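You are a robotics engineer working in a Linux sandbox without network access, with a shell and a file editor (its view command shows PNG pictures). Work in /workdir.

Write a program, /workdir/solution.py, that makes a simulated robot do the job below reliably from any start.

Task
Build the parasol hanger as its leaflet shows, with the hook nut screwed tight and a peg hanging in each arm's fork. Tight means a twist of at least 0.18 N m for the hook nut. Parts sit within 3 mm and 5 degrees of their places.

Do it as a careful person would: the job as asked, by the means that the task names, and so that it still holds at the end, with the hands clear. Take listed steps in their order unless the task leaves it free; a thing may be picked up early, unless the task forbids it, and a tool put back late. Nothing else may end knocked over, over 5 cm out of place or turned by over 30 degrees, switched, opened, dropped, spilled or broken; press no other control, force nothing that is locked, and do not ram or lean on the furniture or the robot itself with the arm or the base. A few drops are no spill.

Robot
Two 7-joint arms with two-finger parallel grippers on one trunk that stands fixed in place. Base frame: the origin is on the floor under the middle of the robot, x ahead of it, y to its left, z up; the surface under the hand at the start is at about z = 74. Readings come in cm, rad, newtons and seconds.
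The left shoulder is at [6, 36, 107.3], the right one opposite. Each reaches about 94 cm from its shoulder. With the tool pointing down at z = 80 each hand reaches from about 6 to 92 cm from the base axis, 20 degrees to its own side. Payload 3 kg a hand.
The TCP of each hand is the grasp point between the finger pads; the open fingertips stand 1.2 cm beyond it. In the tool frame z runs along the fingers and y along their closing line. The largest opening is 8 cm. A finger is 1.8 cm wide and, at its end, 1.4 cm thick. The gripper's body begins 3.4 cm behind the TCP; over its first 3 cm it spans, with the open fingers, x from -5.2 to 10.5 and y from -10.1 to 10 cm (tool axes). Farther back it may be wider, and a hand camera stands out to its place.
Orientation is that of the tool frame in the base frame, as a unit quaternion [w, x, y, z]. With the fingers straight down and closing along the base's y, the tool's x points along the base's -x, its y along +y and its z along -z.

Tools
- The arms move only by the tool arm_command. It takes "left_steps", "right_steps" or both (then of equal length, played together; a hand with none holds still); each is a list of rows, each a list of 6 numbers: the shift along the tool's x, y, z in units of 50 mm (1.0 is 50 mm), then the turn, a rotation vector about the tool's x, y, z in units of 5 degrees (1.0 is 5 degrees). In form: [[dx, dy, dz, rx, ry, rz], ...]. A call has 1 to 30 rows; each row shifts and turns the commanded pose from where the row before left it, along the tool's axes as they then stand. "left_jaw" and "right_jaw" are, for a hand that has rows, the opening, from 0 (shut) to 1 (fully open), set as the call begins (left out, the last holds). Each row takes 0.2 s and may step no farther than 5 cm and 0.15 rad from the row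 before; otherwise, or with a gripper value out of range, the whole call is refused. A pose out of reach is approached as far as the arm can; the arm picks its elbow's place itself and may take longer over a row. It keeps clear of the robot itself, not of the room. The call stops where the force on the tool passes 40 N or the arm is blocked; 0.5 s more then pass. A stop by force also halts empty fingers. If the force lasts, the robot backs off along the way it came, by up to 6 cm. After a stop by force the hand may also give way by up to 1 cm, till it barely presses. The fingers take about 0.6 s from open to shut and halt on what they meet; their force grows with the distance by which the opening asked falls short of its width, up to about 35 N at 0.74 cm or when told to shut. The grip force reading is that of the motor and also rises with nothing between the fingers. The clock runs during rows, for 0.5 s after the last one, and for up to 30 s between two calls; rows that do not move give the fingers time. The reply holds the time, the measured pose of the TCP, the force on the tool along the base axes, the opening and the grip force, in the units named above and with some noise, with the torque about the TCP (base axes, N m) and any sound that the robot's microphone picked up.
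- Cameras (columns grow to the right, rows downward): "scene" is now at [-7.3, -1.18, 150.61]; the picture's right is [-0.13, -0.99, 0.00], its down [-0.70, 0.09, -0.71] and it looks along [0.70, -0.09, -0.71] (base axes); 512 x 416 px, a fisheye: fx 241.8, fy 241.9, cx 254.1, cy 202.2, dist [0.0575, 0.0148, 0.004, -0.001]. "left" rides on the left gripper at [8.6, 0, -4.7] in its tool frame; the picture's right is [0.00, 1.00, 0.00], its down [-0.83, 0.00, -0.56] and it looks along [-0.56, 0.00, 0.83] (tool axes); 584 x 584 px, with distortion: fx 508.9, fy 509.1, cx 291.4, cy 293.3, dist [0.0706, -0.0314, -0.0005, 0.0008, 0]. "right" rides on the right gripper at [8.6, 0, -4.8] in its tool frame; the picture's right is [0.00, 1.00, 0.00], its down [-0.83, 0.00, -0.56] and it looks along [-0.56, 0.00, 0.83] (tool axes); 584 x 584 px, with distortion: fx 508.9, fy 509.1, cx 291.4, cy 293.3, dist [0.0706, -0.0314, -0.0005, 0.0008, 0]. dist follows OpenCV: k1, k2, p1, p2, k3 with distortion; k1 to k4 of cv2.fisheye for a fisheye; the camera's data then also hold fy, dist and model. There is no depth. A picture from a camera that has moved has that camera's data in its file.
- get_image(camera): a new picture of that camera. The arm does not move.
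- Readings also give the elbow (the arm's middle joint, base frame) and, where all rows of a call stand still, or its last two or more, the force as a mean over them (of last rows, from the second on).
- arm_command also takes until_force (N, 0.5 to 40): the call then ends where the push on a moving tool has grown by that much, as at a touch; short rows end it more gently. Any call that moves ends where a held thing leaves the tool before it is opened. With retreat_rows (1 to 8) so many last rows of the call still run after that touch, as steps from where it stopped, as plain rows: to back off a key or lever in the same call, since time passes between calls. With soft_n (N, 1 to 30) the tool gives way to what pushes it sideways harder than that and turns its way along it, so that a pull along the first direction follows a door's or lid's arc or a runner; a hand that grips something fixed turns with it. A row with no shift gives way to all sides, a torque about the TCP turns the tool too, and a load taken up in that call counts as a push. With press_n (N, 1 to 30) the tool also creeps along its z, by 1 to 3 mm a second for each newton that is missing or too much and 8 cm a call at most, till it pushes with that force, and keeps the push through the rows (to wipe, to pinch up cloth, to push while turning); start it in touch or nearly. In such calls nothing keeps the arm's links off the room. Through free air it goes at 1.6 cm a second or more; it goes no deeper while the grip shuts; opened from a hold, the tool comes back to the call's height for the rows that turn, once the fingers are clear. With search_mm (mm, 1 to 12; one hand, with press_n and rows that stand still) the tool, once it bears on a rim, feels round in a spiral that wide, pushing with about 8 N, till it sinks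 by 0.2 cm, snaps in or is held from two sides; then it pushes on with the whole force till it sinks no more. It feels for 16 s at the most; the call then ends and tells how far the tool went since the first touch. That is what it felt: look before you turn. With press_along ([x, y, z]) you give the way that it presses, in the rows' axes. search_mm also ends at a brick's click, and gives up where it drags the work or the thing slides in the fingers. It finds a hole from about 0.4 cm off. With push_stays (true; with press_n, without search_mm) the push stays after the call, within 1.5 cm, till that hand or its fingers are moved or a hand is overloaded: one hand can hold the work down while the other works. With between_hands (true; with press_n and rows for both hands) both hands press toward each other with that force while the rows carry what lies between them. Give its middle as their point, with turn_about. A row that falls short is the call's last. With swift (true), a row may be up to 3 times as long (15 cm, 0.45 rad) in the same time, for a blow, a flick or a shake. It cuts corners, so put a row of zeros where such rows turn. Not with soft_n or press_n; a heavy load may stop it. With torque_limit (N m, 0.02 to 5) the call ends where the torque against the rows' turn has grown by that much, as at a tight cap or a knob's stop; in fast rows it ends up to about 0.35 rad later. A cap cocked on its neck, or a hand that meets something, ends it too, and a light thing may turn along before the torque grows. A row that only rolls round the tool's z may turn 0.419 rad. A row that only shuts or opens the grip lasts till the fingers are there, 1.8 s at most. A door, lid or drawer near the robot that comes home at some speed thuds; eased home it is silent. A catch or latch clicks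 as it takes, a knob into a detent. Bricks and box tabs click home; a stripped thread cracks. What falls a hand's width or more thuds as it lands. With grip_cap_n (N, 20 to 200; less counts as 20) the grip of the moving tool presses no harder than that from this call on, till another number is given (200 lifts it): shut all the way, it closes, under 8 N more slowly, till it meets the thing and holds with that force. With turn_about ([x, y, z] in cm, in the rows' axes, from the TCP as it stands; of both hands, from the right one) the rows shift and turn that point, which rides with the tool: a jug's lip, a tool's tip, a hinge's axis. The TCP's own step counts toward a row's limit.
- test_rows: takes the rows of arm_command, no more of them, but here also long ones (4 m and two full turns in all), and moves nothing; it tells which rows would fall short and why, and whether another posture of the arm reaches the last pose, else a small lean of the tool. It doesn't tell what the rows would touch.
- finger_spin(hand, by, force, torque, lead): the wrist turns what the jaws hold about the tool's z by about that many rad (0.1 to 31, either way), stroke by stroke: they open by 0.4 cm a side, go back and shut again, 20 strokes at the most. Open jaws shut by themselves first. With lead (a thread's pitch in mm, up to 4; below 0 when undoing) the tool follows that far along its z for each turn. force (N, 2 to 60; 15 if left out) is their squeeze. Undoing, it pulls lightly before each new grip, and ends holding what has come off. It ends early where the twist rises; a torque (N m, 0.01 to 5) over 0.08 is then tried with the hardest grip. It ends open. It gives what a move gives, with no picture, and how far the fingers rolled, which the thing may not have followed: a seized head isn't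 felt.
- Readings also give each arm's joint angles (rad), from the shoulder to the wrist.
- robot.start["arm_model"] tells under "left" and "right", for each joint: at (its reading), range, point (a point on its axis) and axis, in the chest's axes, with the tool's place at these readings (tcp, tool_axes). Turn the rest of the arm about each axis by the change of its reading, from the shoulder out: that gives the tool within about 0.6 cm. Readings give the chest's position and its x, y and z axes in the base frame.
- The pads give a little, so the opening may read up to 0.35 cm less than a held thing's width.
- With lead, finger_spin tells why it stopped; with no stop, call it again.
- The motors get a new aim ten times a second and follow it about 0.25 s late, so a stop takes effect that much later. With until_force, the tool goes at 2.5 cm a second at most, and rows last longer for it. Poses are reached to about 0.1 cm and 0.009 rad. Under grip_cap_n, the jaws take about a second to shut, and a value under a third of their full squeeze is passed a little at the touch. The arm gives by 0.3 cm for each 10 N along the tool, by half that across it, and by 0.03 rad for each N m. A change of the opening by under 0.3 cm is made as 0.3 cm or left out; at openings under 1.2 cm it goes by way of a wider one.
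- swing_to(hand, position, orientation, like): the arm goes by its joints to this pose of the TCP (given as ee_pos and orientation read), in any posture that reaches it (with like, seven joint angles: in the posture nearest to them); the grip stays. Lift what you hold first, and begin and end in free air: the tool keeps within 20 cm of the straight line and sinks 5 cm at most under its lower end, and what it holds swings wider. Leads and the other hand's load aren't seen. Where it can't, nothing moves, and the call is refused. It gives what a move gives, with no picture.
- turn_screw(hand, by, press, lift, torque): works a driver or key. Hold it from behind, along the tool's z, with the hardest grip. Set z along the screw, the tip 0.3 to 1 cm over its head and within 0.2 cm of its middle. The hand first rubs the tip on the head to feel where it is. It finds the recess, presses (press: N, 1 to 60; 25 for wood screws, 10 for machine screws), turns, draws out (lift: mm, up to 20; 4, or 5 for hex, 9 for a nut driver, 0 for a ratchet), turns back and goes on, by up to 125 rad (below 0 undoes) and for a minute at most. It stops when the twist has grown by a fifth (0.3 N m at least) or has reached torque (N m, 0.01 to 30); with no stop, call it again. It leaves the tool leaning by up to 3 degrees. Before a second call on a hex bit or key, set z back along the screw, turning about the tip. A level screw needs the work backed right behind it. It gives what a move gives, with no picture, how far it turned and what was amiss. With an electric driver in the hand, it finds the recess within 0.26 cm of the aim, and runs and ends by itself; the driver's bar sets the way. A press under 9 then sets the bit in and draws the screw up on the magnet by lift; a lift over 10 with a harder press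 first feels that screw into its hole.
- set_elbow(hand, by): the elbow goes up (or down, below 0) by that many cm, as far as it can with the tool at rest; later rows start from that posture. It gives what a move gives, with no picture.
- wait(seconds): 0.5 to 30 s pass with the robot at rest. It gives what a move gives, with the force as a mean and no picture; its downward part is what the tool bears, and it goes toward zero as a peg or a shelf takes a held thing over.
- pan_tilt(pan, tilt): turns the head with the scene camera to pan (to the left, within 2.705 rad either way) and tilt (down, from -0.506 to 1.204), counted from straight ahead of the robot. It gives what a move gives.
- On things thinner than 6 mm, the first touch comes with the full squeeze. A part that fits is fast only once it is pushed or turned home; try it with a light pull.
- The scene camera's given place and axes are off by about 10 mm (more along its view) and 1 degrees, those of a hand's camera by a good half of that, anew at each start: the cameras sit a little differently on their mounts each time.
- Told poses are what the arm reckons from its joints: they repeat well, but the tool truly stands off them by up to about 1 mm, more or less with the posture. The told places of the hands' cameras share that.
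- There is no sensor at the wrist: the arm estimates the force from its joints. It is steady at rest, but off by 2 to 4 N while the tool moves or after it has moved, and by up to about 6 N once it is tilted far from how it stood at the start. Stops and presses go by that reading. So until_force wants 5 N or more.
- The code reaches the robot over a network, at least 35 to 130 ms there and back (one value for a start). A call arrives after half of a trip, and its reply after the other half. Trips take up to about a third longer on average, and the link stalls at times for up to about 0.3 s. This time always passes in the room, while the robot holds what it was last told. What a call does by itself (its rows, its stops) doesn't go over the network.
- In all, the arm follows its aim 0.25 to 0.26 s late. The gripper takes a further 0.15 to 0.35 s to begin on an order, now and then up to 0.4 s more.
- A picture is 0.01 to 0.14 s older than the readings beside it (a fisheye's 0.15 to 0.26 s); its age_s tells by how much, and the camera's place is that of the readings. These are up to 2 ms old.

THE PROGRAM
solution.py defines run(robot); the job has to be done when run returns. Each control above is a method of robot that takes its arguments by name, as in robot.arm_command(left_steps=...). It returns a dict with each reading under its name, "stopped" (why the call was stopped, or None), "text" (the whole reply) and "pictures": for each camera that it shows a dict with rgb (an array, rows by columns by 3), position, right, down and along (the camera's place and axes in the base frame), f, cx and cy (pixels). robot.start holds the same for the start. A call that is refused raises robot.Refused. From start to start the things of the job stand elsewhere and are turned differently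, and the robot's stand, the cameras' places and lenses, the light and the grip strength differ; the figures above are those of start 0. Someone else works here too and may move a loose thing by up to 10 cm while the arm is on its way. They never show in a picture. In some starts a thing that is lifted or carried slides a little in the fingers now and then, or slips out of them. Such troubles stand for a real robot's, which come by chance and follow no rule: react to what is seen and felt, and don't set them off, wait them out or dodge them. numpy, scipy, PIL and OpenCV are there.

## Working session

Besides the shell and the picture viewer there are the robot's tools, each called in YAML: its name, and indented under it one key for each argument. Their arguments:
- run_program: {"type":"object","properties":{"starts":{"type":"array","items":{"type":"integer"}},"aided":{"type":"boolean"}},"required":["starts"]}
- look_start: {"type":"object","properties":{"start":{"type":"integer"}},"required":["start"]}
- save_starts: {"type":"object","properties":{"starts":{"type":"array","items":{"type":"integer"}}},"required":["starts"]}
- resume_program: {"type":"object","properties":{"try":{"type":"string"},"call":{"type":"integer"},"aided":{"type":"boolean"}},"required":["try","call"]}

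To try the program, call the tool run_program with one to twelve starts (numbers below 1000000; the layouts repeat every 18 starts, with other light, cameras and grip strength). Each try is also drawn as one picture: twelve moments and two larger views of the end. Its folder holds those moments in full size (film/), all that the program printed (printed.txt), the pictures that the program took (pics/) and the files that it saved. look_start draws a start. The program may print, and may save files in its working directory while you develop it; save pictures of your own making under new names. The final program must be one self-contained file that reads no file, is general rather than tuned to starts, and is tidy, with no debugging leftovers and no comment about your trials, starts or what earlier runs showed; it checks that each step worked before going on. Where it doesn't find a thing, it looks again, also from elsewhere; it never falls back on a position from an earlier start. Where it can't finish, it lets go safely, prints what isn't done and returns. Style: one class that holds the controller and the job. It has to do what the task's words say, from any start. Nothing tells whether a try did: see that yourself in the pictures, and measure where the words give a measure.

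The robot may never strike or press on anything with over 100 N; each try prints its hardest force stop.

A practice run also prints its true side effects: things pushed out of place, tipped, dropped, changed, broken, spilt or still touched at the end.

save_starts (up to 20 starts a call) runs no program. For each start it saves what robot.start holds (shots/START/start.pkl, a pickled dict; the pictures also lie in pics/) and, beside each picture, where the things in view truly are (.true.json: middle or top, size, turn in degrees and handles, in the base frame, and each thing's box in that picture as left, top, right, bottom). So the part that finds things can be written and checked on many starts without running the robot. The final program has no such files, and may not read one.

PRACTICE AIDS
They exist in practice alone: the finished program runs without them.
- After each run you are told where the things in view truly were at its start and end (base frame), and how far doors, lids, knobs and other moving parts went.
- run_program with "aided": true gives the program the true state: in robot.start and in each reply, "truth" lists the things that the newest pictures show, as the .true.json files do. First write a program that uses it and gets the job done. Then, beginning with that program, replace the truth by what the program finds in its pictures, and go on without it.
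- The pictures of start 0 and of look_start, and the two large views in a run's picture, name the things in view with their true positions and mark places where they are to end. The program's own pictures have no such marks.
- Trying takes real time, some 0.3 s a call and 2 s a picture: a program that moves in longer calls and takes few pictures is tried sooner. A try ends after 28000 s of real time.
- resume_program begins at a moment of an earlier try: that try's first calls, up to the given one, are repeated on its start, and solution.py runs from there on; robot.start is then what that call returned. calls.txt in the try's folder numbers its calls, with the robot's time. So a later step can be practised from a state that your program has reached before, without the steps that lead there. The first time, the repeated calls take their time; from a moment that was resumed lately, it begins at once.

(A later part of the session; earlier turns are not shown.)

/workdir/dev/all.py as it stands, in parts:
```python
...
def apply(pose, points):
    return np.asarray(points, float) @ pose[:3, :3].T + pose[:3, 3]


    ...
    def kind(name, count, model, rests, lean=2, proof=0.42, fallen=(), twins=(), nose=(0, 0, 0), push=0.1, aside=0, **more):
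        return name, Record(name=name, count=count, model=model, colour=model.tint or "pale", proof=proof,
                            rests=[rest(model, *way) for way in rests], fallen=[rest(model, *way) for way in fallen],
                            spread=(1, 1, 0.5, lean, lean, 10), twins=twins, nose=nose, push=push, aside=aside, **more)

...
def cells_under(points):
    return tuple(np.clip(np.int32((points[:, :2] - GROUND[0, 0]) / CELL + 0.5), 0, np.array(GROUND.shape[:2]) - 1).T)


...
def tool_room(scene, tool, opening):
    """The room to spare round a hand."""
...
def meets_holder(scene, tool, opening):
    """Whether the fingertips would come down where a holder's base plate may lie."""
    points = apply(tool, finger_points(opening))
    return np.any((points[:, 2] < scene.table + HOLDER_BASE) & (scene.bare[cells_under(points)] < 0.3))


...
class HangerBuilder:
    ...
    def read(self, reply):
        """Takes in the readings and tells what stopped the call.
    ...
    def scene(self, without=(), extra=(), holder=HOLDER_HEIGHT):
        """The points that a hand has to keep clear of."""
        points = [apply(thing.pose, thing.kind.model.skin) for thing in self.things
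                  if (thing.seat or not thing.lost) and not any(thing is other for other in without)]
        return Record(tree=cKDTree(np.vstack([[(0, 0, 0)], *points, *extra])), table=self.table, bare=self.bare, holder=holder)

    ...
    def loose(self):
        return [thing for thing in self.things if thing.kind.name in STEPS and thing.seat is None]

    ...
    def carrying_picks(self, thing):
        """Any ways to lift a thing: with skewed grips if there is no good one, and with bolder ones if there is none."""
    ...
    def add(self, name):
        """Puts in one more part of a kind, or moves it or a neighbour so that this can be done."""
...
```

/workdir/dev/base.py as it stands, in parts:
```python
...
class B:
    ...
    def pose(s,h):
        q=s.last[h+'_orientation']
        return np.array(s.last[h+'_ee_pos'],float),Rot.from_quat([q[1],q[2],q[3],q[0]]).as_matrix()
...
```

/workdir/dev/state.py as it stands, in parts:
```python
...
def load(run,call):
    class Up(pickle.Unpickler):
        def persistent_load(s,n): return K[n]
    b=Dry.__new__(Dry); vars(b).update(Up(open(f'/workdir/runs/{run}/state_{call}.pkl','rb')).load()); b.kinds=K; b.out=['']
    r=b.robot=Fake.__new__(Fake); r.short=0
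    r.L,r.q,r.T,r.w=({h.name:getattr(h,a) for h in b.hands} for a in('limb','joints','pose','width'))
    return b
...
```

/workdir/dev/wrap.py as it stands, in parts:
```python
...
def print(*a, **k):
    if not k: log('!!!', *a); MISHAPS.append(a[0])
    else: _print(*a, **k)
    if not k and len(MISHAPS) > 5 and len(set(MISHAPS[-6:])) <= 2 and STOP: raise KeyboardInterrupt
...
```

```bash
cd /workdir; cat src/20_parts.py src/38_kinds.py; cat dev/mfits.py | head -40; cat dev/tr.py
```

```text
# ---------------------------------------------------------------- the parts

def around(piece, count):
    return [apply(turn(Z, 360 * k / count), piece) for k in range(count)]


def foot_model():
    wall = [(s * x, x, z) for s in (1, -1) for x, z in ((1.43, 0.84), (1.43, 4.98), (0.92, 4.98), (0.72, 4.78), (0.72, 0.84))]
    return solid([lathe((8, 0), (7.8, 0.84), (1.5, 1.1), sides=96)] + around(np.array(wall), 4))


def post_model():
    return solid([lathe((1.6, 13.3), (1.6, 13.8)), square((0.55, 0), (0.7, 0.15), (0.7, 13.4)),
                  square((0.7, 13.7), (0.7, 15.95), (0.5, 16.15)), lathe((0.4, 16), (0.4, 18.1), (0.32, 18.2), sides=24)])


def hub_model():
    slant, corner = np.tan(np.pi / 8), 1 / np.cos(np.pi / 8)
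    half_tooth = np.array([point for inner, gap, z in ((2.05, 0.32, 0.36), (2.05, 0.32, 2.2), (2.185, 0.455, 2.4))
                           for point in ((inner, gap, z), (inner, inner * slant, z), (2.71, gap, z), (2.71, 2.71 * slant, z))])
    core = apply(turn(Z, 22.5), lathe((1.43 * corner, 0.36), (1.43 * corner, 2.2), (1.295 * corner, 2.4), sides=8))
    hole = np.vstack(around(np.array([(0.728, 0.728, 2.4)]), 4))
    return solid([lathe((2.94, 0), (2.94, 0.36)), core] + around(half_tooth, 8) + around(half_tooth * (1, -1, 1), 8),
                 [(hole, Z), (hole * (1, 1, 0), -Z)])


def arm_model():
    web = np.vstack([box((0.475, 9.45), (-0.3, 0.3), (0.04,)), box((0.475, 11.28), (-0.3, 0.3), (2,)),
                     box((11.28,), (-0.3, 0.3), (1.52,))])
    tip = np.vstack([box((13.47,), (0.3, 0.79), (1.52, 2)), box((14.17,), (0.54, 0.79), (1.78, 2.26))])
    return solid([web, box((0, 0.575), (-0.517, 0.517), (0.08, 2)), box((11.28, 12.37), (-0.79, 0.79), (1.52, 2))]
                 + mirrored(box((12.27, 13.47), (0.3, 0.79), (1.52, 2)), Y) + mirrored(tip, Y), tint="blue")


def disc_model():
    return solid([lathe((2.9, 0), (2.9, 0.88), sides=64)],
                 [(lathe((0.45, 0.88), sides=24), Z), (lathe((0.45, 0), sides=24), -Z)])


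def nut_model():
    hook = [(0, 0, 1.9), (0, 0, 3.16)] + [(-1.58 * np.cos(a), 0, 5.14 + 1.58 * np.sin(a))
                                          for a in np.radians(np.linspace(-47, 190, 11))]
    return solid([lathe((1.5, 0), (1.5, 1.48), (1.27, 2))] + [rod(a, b, 0.33) for a, b in zip(hook, hook[1:])],
                 [(lathe((0.43, 0), sides=24), -Z)], tint="blue")


def peg_model():
    leg = np.vstack([box((0.05, 0.74), (-0.6, 0.6), (2.2,)), box((0.7, 1.05), (-0.6, 0.6), (4.7,))])
    return solid([lathe((0.77, 6.35), (0.77, 7.4), (0.6, 7.6), sides=24), lathe((0.24, 2.2), (0.24, 6.45), sides=16),
                  box((-0.74, 0.74), (-0.6, 0.6), (0, 2.3))] + mirrored(leg, X), tint="pink")


def leaflet_model():
    return solid([np.vstack([box((0, 19.3), (-21, 21), (0,)), box((14.5,), (-21, 21), (26.5,))])])


# ---------------------------------------------------------------- what is known of each kind of thing

LEANS = (0, 12, 24, 36)    # degrees about the closing line; above 0 the camera rises
SKEWS = list(product((0, -15, 15, -30, 30), (0, -8, 8, -15, 15, -22, 22), (0,)))
ASIDES = list(product((0, -15, 15), (0, -8, 8), (-1, 1)))


def level(step, period=360):
    return [turn(Z, angle)[:3, 0] for angle in range(0, period, step)]


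def grips(tips, approach, closings, width, leans=LEANS, cost=0.0):
    """Ways to hold a part, as tool poses in its frame; tips is where the fingertips end.

    entry is the pose in which the fingers shut, and pose the one in which they then hold the part.
    """
    result = []
    for closing, lean in product(closings, leans):
        sin, cos = np.sin(np.radians(abs(lean))), np.cos(np.radians(lean))
        dip = max(0.9 * sin + 1.2 * cos, 1.35 * sin + 0.7 * cos)
        pose = frame(tips, np.column_stack([np.cross(closing, approach), closing, approach])) @ shift(z=-dip) @ turn(Y, lean)
        result.append(Record(pose=pose, entry=pose, width=width, opening=min(width + 1.8, 8), cost=cost + (lean / 20) ** 2))
    return result


def handle(point, closings, width, depth, gap=0.8, short=0.0, cost=0.5):
    """A place to lift a part by: the fingertips go that deep past the point, with that gap on either side.

    In a narrow place the part itself may stop them that much short.
    """
    return Record(point=point, closings=np.vstack([closings, np.negative(closings)]), width=width, depth=depth, gap=gap, short=short,
                  cost=cost)


def carrying_grips(thing, table, skews=SKEWS[:1]):
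    """Ways to lift a thing by its handles from above, however it lies.

    A skew is a yaw and a roll (degrees) of the closing line off the handle's own, and a side to
    which the wide open hand stands off. The fingers then turn or slide the thing as they shut,
    which lets the wide hand into tight places.
    """
    up, skin, result = thing.pose[2, :3], thing.kind.model.skin, []
    for place in thing.kind.handles:
        slopes = np.abs(place.closings @ up)
        for closing, (yaw, roll, side) in product(place.closings[slopes < min(slopes.min() + 0.02, 0.4)], skews):
            line = apply(turn(up, yaw) @ turn(unit(np.cross(up, closing)), roll), closing)
            nearest = place.closings[(place.closings @ line).argmax()]
            mismatch = angle_between(line, nearest)
            least = min(place.width + 2 * place.gap + mismatch / 20, 8)
            opening = 8 if side else least
            depth = min(place.depth, apply(thing.pose, place.point)[2] - table - 0.2 - (least / 2 + 1.4) * abs(line @ up))
            approach = unit(line * (line @ up) - up)
            for grip in grips(place.point + depth * approach, approach, [line], place.width, (0, 12, 24, 36, 48), place.cost + mismatch / 5):
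                grip.pose = turn(unit(np.cross(line, nearest)), mismatch, place.point) @ grip.entry
                sweep = [(grip.entry @ shift(y=side * (span - least) / 2), span) for span in np.linspace(least, opening, 1 + 4 * abs(side))]
                grip.entry, grip.opening = sweep[-1]
                if depth > 0.1 and all(hand_room(apply(inv(tool), skin + place.short * approach), span) > 0 for tool, span in sweep):
                    result.append(grip)
    return result


def make_kinds():
    """For each kind: its model, how it lies, how it is held, and its seats in the parent part.

    A seat's way lists the offsets from it through which the part comes. At the first, the part's
    nose is caught in the parent. At the last, or that far aside where the part would hide its seat,
    the camera measures the part against its parent.
    """
    def kind(name, count, model, rests, lean=2, proof=0.42, fallen=(), twins=(), nose=(0, 0, 0), push=0.1, aside=0, **more):
        return name, Record(name=name, count=count, model=model, colour=model.tint or "pale", proof=proof,
                            rests=[rest(model, *way) for way in rests], fallen=[rest(model, *way) for way in fallen],
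                            spread=(1, 1, 0.5, lean, lean, 10), twins=twins, nose=nose, push=push, aside=aside, **more)

    def turned(seat, step):
        return [seat @ turn(Z, angle) for angle in range(0, 360, step)]

    def above(*heights):
        return [shift(z=height) for height in heights]

    upright = np.eye(4)
    post, peg, nut = post_model(), peg_model(), nut_model()
    return dict([
        kind("leaflet", 1, leaflet_model(), []),
        kind("foot", 1, foot_model(), [(upright, 15, 90, [lathe((8, 0.9))])], 0.3),
        kind("arm", 8, arm_model(), [(turn(X, roll), 6) for roll in (0, 94, -94)], 6, 0.36, [(turn(X, 180), 6)],
             grips=grips((4, 0, 0.95), -Z, [Y], 0.6) + grips((6, 0, 0.95), -Z, [Y], 0.6, cost=1),
             handles=[handle((x, 0, 1.45), [Y], 0.6, 0.5) for x in (2.2, 4.5, 7, 9.3)]
             + [handle((0.3, 0, 1.45), [Y], 1.03, 0.5), handle((12, 0, 1.85), [Y], 1.58, 0.9, cost=3)]
             + [handle((x, 0, 1.02), [Z], 1.96, 1) for x in (2, 5.5, 8.6)],
             twins=[turn(X, 180, (0, 0, 1.02))], parent="hub", push=0.05,
             way=[shift(z=1.1), shift(0.1, 0, 2.35), shift(0.1, 0, 3.4)],
             seats=[[turn(Z, angle) @ shift(1.5, 0, 0.32)] for angle in range(0, 360, 45)]),
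        kind("nut", 1, nut, [(turn(X, 99.3) @ turn(Z, -8),), (turn(X, 99.3) @ turn(Z, 188),), (upright, 30, 360, nut.pieces[:1])],
             6, 0.33, grips=grips((0, 0, 5.45), -Z, [Y, -Y], 0.66, [0]),
             handles=[handle((0, 0, 0.85), level(3, 180), 3, 1), handle((0, 0, 6.5), [Y], 0.66, 1.1)]
             + [handle((0, 0, 5.14), [turn(Y, angle)[:3, 0]], 3.8, 1) for angle in range(-45, 46, 15)]
             + [handle((0, y, 1), [Z], 2, 0.35, cost=2) for y in (1, -1)]
             + [handle((0, 0, 6.68), [Z], 0.75, 0.3, 0.25, 0.5, 5)],
             twins=[turn(Z, 180)], parent="disc", way=above(0.5, 1.5, 4), seats=[turned(shift(z=0.88), 30)]),
        kind("peg", 8, peg, [(upright, 30, 180, peg.pieces[:1])], 3, 0.3, [(turn(X, 90),), (turn(Y, 86),)],
             grips=grips((0, 0, 6.5), -Z, level(30), 1.5, (0, 20, 40, 55)),
             handles=[handle((0, 0, 1.3), [X], 1.48, 1), handle((0, 0, 1.3), [Y], 1.2, 1)],
             twins=[turn(Z, angle) for angle in (45, 90, 135)], parent="arm", nose=(0, 0, 6), push=-0.1, aside=3,
             way=[shift(z=0.65), shift(3, 0, 0.65), shift(3, 0, 7.5)], seats=[turned(shift(12.72, 0, -4.35), 180)]),
        kind("disc", 1, disc_model(), [(upright, 1, 1)], proof=0.5,
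             grips=grips((0, 0, 0.25), -Z, level(30), 5.8), handles=[handle((0, 0, 0.44), level(10, 180), 5.8, 0.3)],
             parent="hub", way=above(1.1, 2.35, 5.5), seats=[turned(shift(z=2.4), 45)]),
        kind("hub", 1, hub_model(), [(upright, 15, 90, [lathe((2.8, 2))]), (turn(X, 180), 15, 90, [lathe((2.9, 0))])],
             grips=grips((0, 0, 0.55), -Z, level(45), 5.42), handles=[handle((0, 0, 1.3), level(15, 180), 5.7, 0.7)],
             twins=[turn(Z, 45)] + turned(turn(X, 180, (0, 0, 1.2)), 45)[:2],
             parent="post", way=above(1.3, 4.8, 7.5), seats=[turned(shift(z=13.8), 90)]),
        kind("post", 1, post, [(upright, 30, 90, post.pieces[:1])], 1, fallen=[(turn(X, 86), 6)],
             grips=grips((0, 0, 13.95), -Z, level(90), 1.4), handles=[handle((0, 0, 7), [X, Y], 1.4, 1)],
             twins=[turn(Z, 45)], parent="foot", way=above(2.9, 4.35, 6), seats=[turned(shift(z=1.15), 90)]),
    ])
"""mfits.py RUN:CALL[h|p]... : whole pictures with the fits drawn in"""
exec(open('/workdir/dev/util.py').read())
import os; K=make_kinds(); ims=[]
for a in sys.argv[1:]:
    run,c=a.split(':'); run=run.replace('_','_start'); d=dump_of(run)
    for f in d['fits']:
        if str(f["call"])+("h" if f["held"] else "p")==c:
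            v=view_from(d['views'][f['views'][0]]); m=K[f['kind']].model
            im=overlay(v,[(m,f['pose'])],margin=int(os.environ.get("M",150)),others=[(K[k].model,T) for k,T in f['others']],size=int(os.environ.get("S",400)))
            cv2.putText(im,'%s %s %.2f'%(a,f['kind'],f['support']),(5,20),0,.6,(0,255,255),2); ims.append(im)
sheet(ims,'/workdir/v/a.png',int(os.environ.get("C",4)))
"""tr.py RUN CALL NAME : truth listed with the look at that call"""
import sys,pickle
d=pickle.load(open(f'/workdir/runs/{sys.argv[1]}/dump.pkl','rb'))
for v in d['views']:
    if str(v['call'])==sys.argv[2]:
        for t in v['truth'] or []:
            if sys.argv[3] in t['name']: print({k:x for k,x in t.items() if k not in('box','boxes')})
```

```bash
cd /workdir; export OMP_NUM_THREADS=1; M=130 S=500 C=3 python dev/mfits.py 024_38:152p 024_38:565p 024_38:667p; python dev/tr.py 024_start38 565 arm; python dev/tr.py 024_start38 152 arm; ls runs/024_start38/
```

```text
{'name': 'parasol arm', 'centre': [67.2, -5.0, 90.4], 'size': [14.2, 1.6, 2.2], 'yaw': -44.0, 'tilt': 1, 'foot_top_z': [89.1, 91.7]}
{'name': 'parasol arm', 'centre': [69.6, 1.2, 90.3], 'size': [14.2, 1.6, 2.2], 'yaw': 1.0, 'tilt': 2, 'foot_top_z': [88.9, 91.7]}
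{'name': 'parasol arm', 'centre': [54.8, 7.0, 90.4], 'size': [14.2, 1.6, 2.2], 'yaw': 136.0, 'tilt': 1, 'foot_top_z': [89.1, 91.7]}
{'name': 'parasol arm', 'centre': [61.2, -7.5, 90.3], 'size': [14.2, 1.6, 2.2], 'yaw': -89.0, 'tilt': 2, 'foot_top_z': [89.0, 91.7]}
{'name': 'parasol arm', 'centre': [52.4, 0.9, 90.3], 'size': [14.2, 1.6, 2.2], 'yaw': -179.0, 'tilt': 2, 'foot_top_z': [89.0, 91.7]}
{'name': 'parasol arm', 'centre': [42.3, -26.8, 74.7], 'size': [14.2, 1.6, 2.2], 'yaw': -105.0, 'tilt': 90, 'foot_top_z': [73.7, 75.7]}
{'name': 'parasol arm', 'centre': [67.0, 7.2, 90.3], 'size': [14.2, 1.6, 2.2], 'yaw': 46.0, 'tilt': 2, 'foot_top_z': [89.0, 91.7]}
{'name': 'parasol arm', 'centre': [60.9, 9.6, 90.3], 'size': [14.2, 1.6, 2.2], 'yaw': 91.0, 'tilt': 2, 'foot_top_z': [88.8, 91.7]}
{'name': 'parasol arm', 'centre': [39.0, 22.2, 75.1], 'size': [14.2, 1.6, 2.2], 'yaw': 13.0, 'tilt': 0, 'foot_top_z': [74.0, 76.2]}
{'name': 'parasol arm', 'centre': [36.2, -16.1, 75.1], 'size': [14.2, 1.6, 2.2], 'yaw': -135.0, 'tilt': 0, 'foot_top_z': [74.0, 76.2]}
{'name': 'parasol arm', 'centre': [75.8, 8.5, 74.7], 'size': [14.2, 1.6, 2.2], 'yaw': -113.0, 'tilt': 90, 'foot_top_z': [73.7, 75.7]}
{'name': 'parasol arm', 'centre': [25.5, -5.2, 75.1], 'size': [14.2, 1.6, 2.2], 'yaw': 90.0, 'tilt': 0, 'foot_top_z': [74.0, 76.2]}
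{'name': 'parasol arm', 'centre': [38.7, -1.3, 75.1], 'size': [14.2, 1.6, 2.2], 'yaw': -7.0, 'tilt': 0, 'foot_top_z': [74.0, 76.2]}
{'name': 'parasol arm', 'centre': [40.3, -25.5, 74.7], 'size': [14.2, 1.6, 2.2], 'yaw': -114.0, 'tilt': 90, 'foot_top_z': [73.7, 75.7]}
{'name': 'parasol arm', 'centre': [54.1, -24.0, 75.9], 'size': [14.2, 1.6, 2.2], 'yaw': -84.0, 'tilt': 0, 'foot_top_z': [74.8, 77.0]}
{'name': 'parasol arm', 'centre': [72.2, -42.0, 75.1], 'size': [14.2, 1.6, 2.2], 'yaw': -11.0, 'tilt': 0, 'foot_top_z': [74.0, 76.2]}
calls.txt
dump.pkl
film
film.png
log.txt
pics
printed.txt
solution.py
state_0.pkl
state_157.pkl
state_198.pkl
state_244.pkl
state_273.pkl
state_299.pkl
state_328.pkl
state_352.pkl
state_378.pkl
state_410.pkl
state_444.pkl
state_492.pkl
state_503.pkl
state_547.pkl
state_556.pkl
state_568.pkl
state_609.pkl
state_61.pkl
state_618.pkl
state_661.pkl
```

View /workdir/v/a.png

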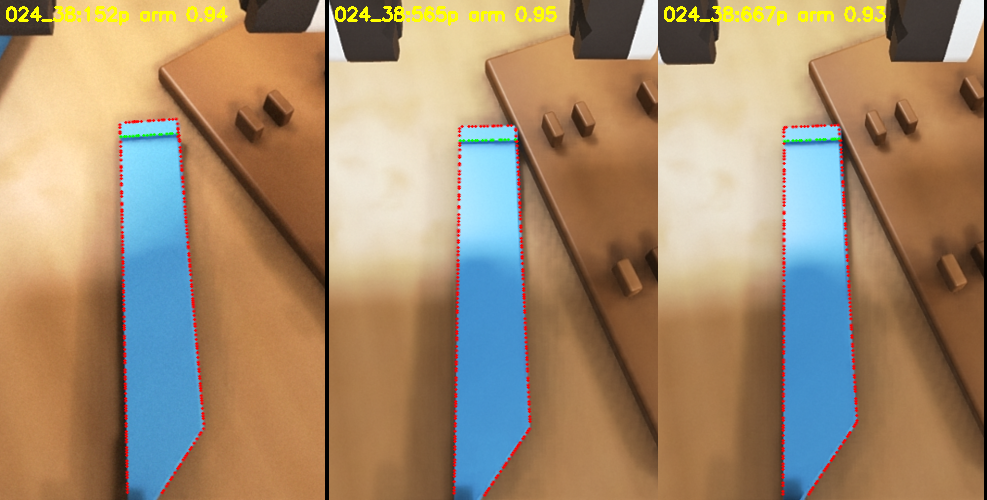

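```bash
cd /workdir; cat src/45_room.py; cat dev/state.py; sed -n 1,114p src/35_search.py
```

```text
# ---------------------------------------------------------------- keeping clear

BODY = np.array([((-2.1, -10.2, -6.4), (2.1, 10.2, -3.4)), ((-3.2, -10.4, -11), (3.2, 10.4, -6.4)),
                 ((-3.2, -8.7, -14.5), (3.2, 8.7, -11)), ((-5.2, -1.6, -8), (0, 1.6, -4.3)),
                 ((7, -1.7, -7.5), (10.6, 1.7, -3.4)), ((2, -1.3, -10), (8, 1.3, -5.5)), ((-4.2, -4.2, -29), (4.2, 4.2, -10.5))])
FINGER = np.array([((-0.9, 0, 0.7), (0.9, 1.4, 1.2)), ((-1.35, 0, -0.7), (1.35, 1.45, 0.7)),
                   ((-1.35, 0, -3.4), (1.35, 2.6, -0.7))])
FOREARM = np.array([(0, 0, 5.5), (0, 8, 5.5), (0.2, 8, 4.5), (0.4, 7, 5), (0.6, 3, 6.5), (0.8, 0, 6.5), (1, 0, 7)])
HOLDER_HEIGHT = 3.6    # the tallest of the parts' holders, which are seen only as edges on the table
HOLDER_BASE = 1.2    # the height of their base plates


def fill(boxes, step):
    return np.vstack([box(*(np.linspace(low, high, int((high - low) / step) + 2) for low, high in limits.T)) for limits in boxes])


BODY_POINTS, FINGER_POINTS = fill(BODY, 1.5), fill(FINGER, 0.5)


def finger_points(opening):
    return np.vstack(mirrored(FINGER_POINTS + (0, opening / 2, 0), Y))


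def hand_points(opening):
    return np.vstack([BODY_POINTS, finger_points(opening)])


def distance_to(boxes, points):
    outside = np.maximum(np.maximum(boxes[:, 0] - points[:, None], points[:, None] - boxes[:, 1]), 0)
    return np.sqrt(np.einsum("nki,nki->nk", outside, outside).min(initial=1e4))


def hand_room(points, opening):
    """The room to spare between a hand and points in its tool frame; below 0 they are too near."""
    beside = np.column_stack([points[:, 0], np.abs(points[:, 1]) - opening / 2, points[:, 2]])
    return min(distance_to(BODY, points) - 0.35, 3 * distance_to(FINGER, beside[points[:, 2] > -6]) - 0.75)


def cells_under(points):
    return tuple(np.clip(np.int32((points[:, :2] - GROUND[0, 0]) / CELL + 0.5), 0, np.array(GROUND.shape[:2]) - 1).T)


def distance_map(points):
    """For each cell of the table, how far it is from the nearest cell under one of the points."""
    free = np.ones(GROUND.shape[:2], np.uint8)
    free[cells_under(points)] = 0
    return cv2.distanceTransform(free, cv2.DIST_L2, 3) * CELL


def tool_room(scene, tool, opening):
    """The room to spare round a hand."""
    if apply(tool, finger_points(opening))[:, 2].min() < scene.table - 0.15:
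        return -1.0
    body = apply(tool, BODY_POINTS)
    room = np.min(body[:, 2] - scene.holder * (scene.bare[cells_under(body)] < 0.7)) - scene.table - 0.4
    if room < 0:
        return room
    near = scene.tree.data[scene.tree.query_ball_point(apply(tool, (0, 0, -11)), 21, return_sorted=False)]
    near = apply(inv(tool), near)
    return min(2 * room, hand_room(near[np.all(np.abs(near[:, :2] - (2.5, 0)) < (11.5, 13.5), axis=1)], opening), 3)


def meets_holder(scene, tool, opening):
    """Whether the fingertips would come down where a holder's base plate may lie."""
    points = apply(tool, finger_points(opening))
    return np.any((points[:, 2] < scene.table + HOLDER_BASE) & (scene.bare[cells_under(points)] < 0.3))


def limb_room(scene, limb, joints):
    """The room to spare round the forearm, a row of balls, for rows of joint angles."""
    _, points, axes = forward(limb, joints)
    wrist, elbow, side = points[:, 5, None], points[:, 3, None], axes[:, 5, None]
    centres = wrist + FOREARM[:, :1] * (elbow - wrist) + FOREARM[:, 1:2] * side
    gaps = np.minimum(scene.tree.query(centres, distance_upper_bound=12)[0], centres[..., 2] - scene.table - HOLDER_HEIGHT)
    return np.min(gaps - FOREARM[:, 2], axis=1) - 0.8


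def way_costs(scene, limb, ways, openings):
    """What it costs an arm to follow each way, a list of tool poses: infinite if it cannot."""
    ways = np.asarray(ways)
    joints, costs = postures(limb, ways[:, 0])
    least = np.full(len(ways), np.inf)
    for k in range(ways.shape[1]):
        open_ways = np.flatnonzero(np.isfinite(costs))
        if not len(open_ways):
            break
        joints[open_ways], reached = solve_joints(limb, ways[open_ways, k], joints[open_ways], 14 if k else 0)
        room = np.minimum([tool_room(scene, ways[i, k], openings[i]) for i in open_ways], limb_room(scene, limb, joints[open_ways]))
        least[open_ways] = np.minimum(least[open_ways], room)
        costs[open_ways[~reached | (room <= 0)]] = np.inf
    return costs + 1.5 * np.maximum(1.8 - least, 0) ** 2


def backed_off(poses):
    """A way with two more poses, by which the hand comes to its far end."""
    return poses + [poses[-1] @ shift(z=-6), poses[-1] @ shift(z=-12)]


def swing_room(scene, limb, first, last, opening, load, needed):
    """The least room to spare while the joints go straight from first to last with a load of points."""
    joints = np.linspace(first, last, int(np.abs(last - first).max() / 0.07) + 3)
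    tools = forward(limb, joints)[0]
    carried = np.vstack([apply(tool, load) for tool in tools])
    room = min(limb_room(scene, limb, joints).min(), scene.tree.query(carried, distance_upper_bound=9)[0].min() - 0.5,
               carried[:, 2].min() - scene.table - HOLDER_HEIGHT + 0.5)
    for tool in tools:
        if room > needed:
            room = min(room, tool_room(scene, tool, opening))
    return room


def covered(thing, others):
    """Whether another thing lies on this one."""
    skin = apply(thing.pose, thing.kind.model.skin)
    tree = cKDTree(skin[:, :2])
    for other in others:
        points = apply(other.pose, other.kind.model.skin)
        pairs = tree.sparse_distance_matrix(cKDTree(points[:, :2]), 0.3, output_type="ndarray")
        if len(pairs) > 20 and 0.3 < np.mean(points[pairs["j"], 2] - skin[pairs["i"], 2]) < 6:
            return True
    return False


def bare_ground(views, table, known):
    """For each cell of the table, how far it is from edges that no known thing accounts for."""
    edges = []
    for view in views:
        shade = cv2.GaussianBlur(np.log(view.rgb + 10), (0, 0), 1.2)
        edges.append(np.hypot(cv2.Sobel(shade, -1, 1, 0), cv2.Sobel(shade, -1, 0, 1)).max(axis=2))
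    others = [(thing.kind.model, thing.pose) for thing in known]
    masks = [cv2.erode(open_ground(view, table, others), np.ones((3, 3))) for view in views]
    busy = plan_view(views, edges, masks, table)[0]
    seen = plan_view(views, edges, [open_ground(view, table, ()) for view in views], table)[1]
    return cv2.distanceTransform(np.uint8(seen & (busy < 0.25)), cv2.DIST_L2, 3) * CELL


"""helpers to load a run's checkpoint into the dry builder"""
import sys; A=sys.argv[1:]; sys.argv=sys.argv[:1]; exec(open('/workdir/dev/plan.py').read()); n=0
def load(run,call):
    class Up(pickle.Unpickler):
        def persistent_load(s,n): return K[n]
    b=Dry.__new__(Dry); vars(b).update(Up(open(f'/workdir/runs/{run}/state_{call}.pkl','rb')).load()); b.kinds=K; b.out=['']
    r=b.robot=Fake.__new__(Fake); r.short=0
    r.L,r.q,r.T,r.w=({h.name:getattr(h,a) for h in b.hands} for a in('limb','joints','pose','width'))
    return b
def why_route(b,h,g):
    sc=b.surroundings(h,h.held); load=apply(inv(h.grip.pose), h.held.kind.model.skin[::2]) if h.held else np.array([(0,0,-2)])
    (q,),(c,)=postures(h.limb,[g]); print(h.name,'from',h.pose[:3,3],'goal',g[:3,3],'z',g[:3,2],'x',g[:3,0],'cost',c,'q',q,'now',h.joints)
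    e1=b.exits(h,sc,load,h.pose,h.joints); e2=b.exits(h,sc,load,g,q)
    print(' out',[e[0] for e in e1],'in',[e[0] for e in e2])
    print(' room at in',[round(swing_room(sc,h.limb,e[2],e[2],h.width,load,0),1) for e in e2],'out',[round(swing_room(sc,h.limb,e[2],e[2],h.width,load,0),1) for e in e1])
    print(' limb',[limb_room(sc,h.limb,e[2][None]).round(1)[0] for e in e2],'tool',[round(tool_room(sc,e[1],h.width),1) for e in e2])
    print(' best swing',max(swing_room(sc,h.limb,a[2],e[2],h.width,load,0) for a in e1 for e in e2))
# ---------------------------------------------------------------- finding things on the table

CELL = 0.3
GROUND = np.moveaxis(np.mgrid[20:106:CELL, -70:70:CELL], 0, -1)    # the part of the table within the arms' reach


def rest(model, tilt, step=15, period=360, mark=None):
    """A way to lie on the table, with the mark that shows it from above at each heading."""
    mark = [apply(tilt, piece) for piece in mark or model.pieces]
    low, high = np.vstack(mark).min(axis=0), np.vstack(mark).max(axis=0)
    middle, floor = (low + high) / 2, apply(tilt, model.corners)[:, 2].min()
    half = int((norm(high[:2] - low[:2]) / 2 + 2) / CELL)
    headings, stencils = np.arange(0, period, step), []
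    for angle in headings:
        blank = np.ones((2 * half + 1,) * 2, np.uint8)
        for piece in mark:
            cells = apply(turn(Z, angle), piece - middle)[:, 1::-1] / CELL + half
            cv2.fillConvexPoly(blank, cv2.convexHull(np.int32(16 * cells)), 0, shift=4)
        away = cv2.distanceTransform(blank, cv2.DIST_L2, 3) * CELL
        inside, halo = away == 0, (away > 0.55) & (away < 1.6)
        stencils.append(np.float32(inside / inside.sum() - halo / halo.sum()))
    return Record(pose=shift(-middle[0], -middle[1], -floor) @ tilt, height=middle[2] - floor,
                  headings=headings, stencils=stencils)


def plan_view(views, images, weights, height):
    """The weighted mean of images, one for each view, as seen from above on a level plane."""
    points = np.column_stack([GROUND.reshape(-1, 2), np.full(GROUND.size // 2, height)])
    total, sum_of_weights = np.zeros(GROUND.shape[:2], np.float32), 1e-3
    for view, image, weight in zip(views, images, weights):
        pixels, depths = project(view, points)
        seen = in_picture(view, pixels, depths).reshape(total.shape)
        pixels = pixels.reshape(GROUND.shape)
        weight = seen * pick_values(weight, pixels / 4)
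        total += weight * pick_values(cv2.GaussianBlur(image, (0, 0), 1), pixels)
        sum_of_weights = sum_of_weights + weight
    nearby = cv2.GaussianBlur(total, (0, 0), 10) / cv2.GaussianBlur(sum_of_weights, (0, 0), 10)
    return (total + 0.1 * nearby) / (sum_of_weights + 0.1), sum_of_weights > 0.5


def open_ground(view, table, others):
    """A quarter-size mask of where a view shows neither the fingers nor those other things."""
    pixels = np.mgrid[:view.size[0]:4, :view.size[1]:4].T
    free = unhidden(view, on_plane(view, pixels.reshape(-1, 2), table), others).reshape(pixels.shape[:2])
    return cv2.erode(np.float32(free), np.ones((3, 3)))


def best_views(views, point, count):
    """The views that have a point nearest to their middle."""
    offsets = [angle_between(point - view.camera[:3, 3], view.camera[:3, 2]) for view in views]
    return [views[i] for i in np.argsort(offsets)[:count] if offsets[i] < 40]


def search(views, kind, rests, count, table, known):
    """The poses of up to count things of a kind that rest in those ways, besides the known things."""
    others = [(thing.kind.model, thing.pose) for thing in known]
    alike = [pair for pair, thing in zip(others, known) if kind.colour in (thing.kind.colour, "pale") or thing.kind.name == "leaflet"]
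    masks = [open_ground(view, table, alike) for view in views]
    tries, found = [], []
    scores = np.empty((sum(len(way.headings) for way in rests), *GROUND.shape[:2]), np.float16)
    for way in rests:
        colour, seen = plan_view(views, [view.tints[kind.colour] for view in views], masks, table + way.height)
        for angle, stencil in zip(way.headings, way.stencils):
            scores[len(tries)] = seen * cv2.filter2D(colour, -1, stencil, borderType=cv2.BORDER_REPLICATE)
            tries.append((way, angle))
    peaks = np.float32(scores.max(axis=0))
    for _ in range(2 * count + 8):
        cell = np.unravel_index(peaks.argmax(), peaks.shape)
        sure = [result.peak for result in found if result.support > 1.3 * kind.proof]
        if peaks[cell] < (0.75 * min(sure) if len(sure) >= count else 0.12):
            break
        near = tuple(slice(max(c - 8, 0), c + 9) for c in cell)
        local, spots = scores[:, near[0], near[1]].reshape(len(tries), -1), GROUND[near].reshape(-1, 2)
        best, guesses = local.max(axis=1), []
        for i in np.argsort(-best):
            way, angle = tries[i]
            rivals = [(a, score) for w, a, score, _ in guesses if w is way]
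            if best[i] > 0.4 * peaks[cell] and all(abs(a - angle) > 14 and best[i] > 0.75 * score for a, score in rivals):
                guesses.append((way, angle, best[i], shift(*spots[local[i].argmax()], table) @ turn(Z, angle) @ way.pose))
        chosen = best_views(views, np.r_[GROUND[cell], table + guesses[0][0].height], 4)
        rough = [fit(chosen[:2], kind.model, guess, kind.spread, others, spacing=5) for *_, guess in guesses]
        rough.sort(key=lambda result: -result.merit)
        result = best_of(fit(chosen, kind.model, result.pose, kind.spread, others, reach=6) for result in rough[:3])
        taken = np.r_[GROUND[cell], table][None]
        if result.support > kind.proof and result.count > 40:
            taken = np.vstack([taken, apply(result.pose, kind.model.skin)])
            if all(overlap(kind.model, result.pose, earlier.pose) < 0.25 for earlier in found):
                result.peak = peaks[cell]
                found.append(result)
                others.append((kind.model, result.pose))
        peaks[cKDTree(taken[:, :2]).query(GROUND, distance_upper_bound=2)[0] < 2] = 0
    return [result.pose for result in sorted(found, key=lambda result: -result.support)[:count]]


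def find_leaflet(views, model, table):
    """The leaflet's pose, from the long pale edge on which it stands, or None."""
    masks = [open_ground(view, table, ()) for view in views]
    pale = plan_view(views, [view.tints["pale"] for view in views], masks, table)[0]
    best, guess = 0.3, None
    for angle in range(-40, 41, 4):
        depth, across = np.moveaxis(np.mgrid[-80:81, -80:81].T.swapaxes(0, 1) * CELL @ turn(Z, angle)[:2, :2], -1, 0)
        sheet = (depth > 0) & (depth < 4) & (np.abs(across) < 21)
        border = (depth > -3) & (depth < 4) & (np.abs(across) < 25) & ~sheet
        score = cv2.filter2D(pale, -1, np.float32(sheet / sheet.sum() - border / border.sum()), borderType=cv2.BORDER_CONSTANT)
        if score.max() > best:
            best, guess = score.max(), shift(*GROUND.reshape(-1, 2)[score.argmax()], table) @ turn(Z, angle)
    return guess if guess is None else fit(views, model, guess, (1, 1, 0.02, 0.02, 0.02, 3), reach=14, spacing=6).pose


def overlap(model, pose, other):
    """The share of a model's skin at one pose that lies on or in the same model at another."""
    return np.mean(depth_in(model, apply(inv(other) @ pose, model.skin[::3])) > -0.3)
```

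```bash
cd /workdir; cat > /tmp/a.py <<'E'
exec(open('/workdir/dev/state.py').read())
np.set_printoptions(precision=2,suppress=True)
for call in (61,547,556,618,661):
    b=load('024_start38',call)
    th=[t for t in b.loose() if t.kind.name=='arm' and abs(t.pose[1,3]+20)<2][0]
    print('==',call,th.pose[:3,3],len(b.failed))
    P=b.carrying_picks(th)
    sc=b.scene([th])
    seen=set()
    for p in P:
        T=th.pose@p.grip.entry
        k=(round(p.grip.pose[0,3]),p.hand.name)
        if k in seen: continue
        seen.add(k)
        print(p.hand.name,p.grip.pose[:3,3],'cost %.1f'%p.cost,'grip %.1f'%p.grip.cost,'holder',meets_holder(sc,T,p.grip.opening),'room %.2f'%tool_room(sc,T,p.grip.opening))
    if call in(61,547):
        im=np.uint8(np.clip(b.bare*60,0,255)); im=cv2.cvtColor(im,8); 
        for t in b.things: im[cells_under(apply(t.pose,t.kind.model.skin))]=(255,0,0)
        cv2.imwrite('/tmp/b%d.png'%call,cv2.resize(im[::-1,::-1],None,fx=2,fy=2,interpolation=0))
cv2.imwrite('/workdir/v/a.png',np.vstack([cv2.imread('/tmp/b61.png'),cv2.imread('/tmp/b547.png')]))
E
OMP_NUM_THREADS=1 python /tmp/a.py 2>&1 | tail -60
```

```text
0.9060945510864258
== 61 [ 44.12 -19.41  74.59] 0
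left [8.62 0.82 1.02] cost 5.7 grip 0.5 holder True room 0.58
left [5.52 0.9  1.02] cost 5.7 grip 0.5 holder True room 0.58
left [2.03 0.99 1.02] cost 5.7 grip 0.5 holder True room 0.58
right [2.03 0.99 1.02] cost 5.9 grip 0.5 holder True room 0.58
right [5.52 0.9  1.02] cost 6.0 grip 0.5 holder True room 0.58
right [8.62 0.82 1.02] cost 6.2 grip 0.5 holder True room 0.58
== 547 [ 45.17 -20.19  74.58] 2
left [8.62 0.68 1.02] cost 5.1 grip 2.1 holder True room 1.75
left [5.52 0.75 1.02] cost 5.1 grip 2.1 holder True room 1.75
right [5.52 0.75 1.02] cost 5.4 grip 2.1 holder True room 1.75
right [8.62 0.68 1.02] cost 5.5 grip 2.1 holder True room 1.75
left [2.02 0.83 1.02] cost 9.1 grip 2.1 holder True room 1.86
right [2.02 0.83 1.02] cost 9.2 grip 2.1 holder True room 1.81
right [5.49 1.22 1.02] cost 9.4 grip 3.8 holder True room 0.51
left [5.5  0.77 1.02] cost 9.7 grip 6.7 holder True room 1.89
== 556 [ 45.22 -20.07  74.62] 3
left [5.52 0.78 1.02] cost 3.8 grip 0.5 holder True room 1.37
right [5.52 0.78 1.02] cost 4.0 grip 0.5 holder True room 1.37
left [8.61 0.72 1.02] cost 7.8 grip 0.5 holder True room 1.37
left [2.02 0.85 1.02] cost 7.8 grip 0.5 holder True room 1.37
right [2.02 0.85 1.02] cost 7.9 grip 0.5 holder True room 1.37
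right [8.61 0.72 1.02] cost 8.1 grip 0.5 holder True room 1.37
== 618 [ 45.13 -20.3   74.62] 5
left [5.53 0.62 1.02] cost 3.5 grip 0.5 holder True room 1.65
right [5.53 0.62 1.02] cost 3.8 grip 0.5 holder True room 1.65
left [8.62 0.46 1.02] cost 7.5 grip 0.5 holder True room 1.63
right [8.62 0.46 1.02] cost 7.9 grip 0.5 holder True room 1.63
left [2.04 0.8  1.02] cost 15.5 grip 0.5 holder True room 1.67
right [2.04 0.8  1.02] cost 15.7 grip 0.5 holder True room 1.67
== 661 [ 45.17 -20.22  74.59] 5
left [5.52 0.89 1.02] cost 5.1 grip 0.5 holder True room 0.76
right [5.52 0.89 1.02] cost 5.3 grip 0.5 holder True room 0.76
left [8.62 0.82 1.02] cost 9.1 grip 0.5 holder True room 0.76
right [8.62 0.82 1.02] cost 9.4 grip 0.5 holder True room 0.76
left [2.02 0.97 1.02] cost 17.1 grip 0.5 holder True room 0.76
right [2.02 0.97 1.02] cost 17.2 grip 0.5 holder True room 0.76
```

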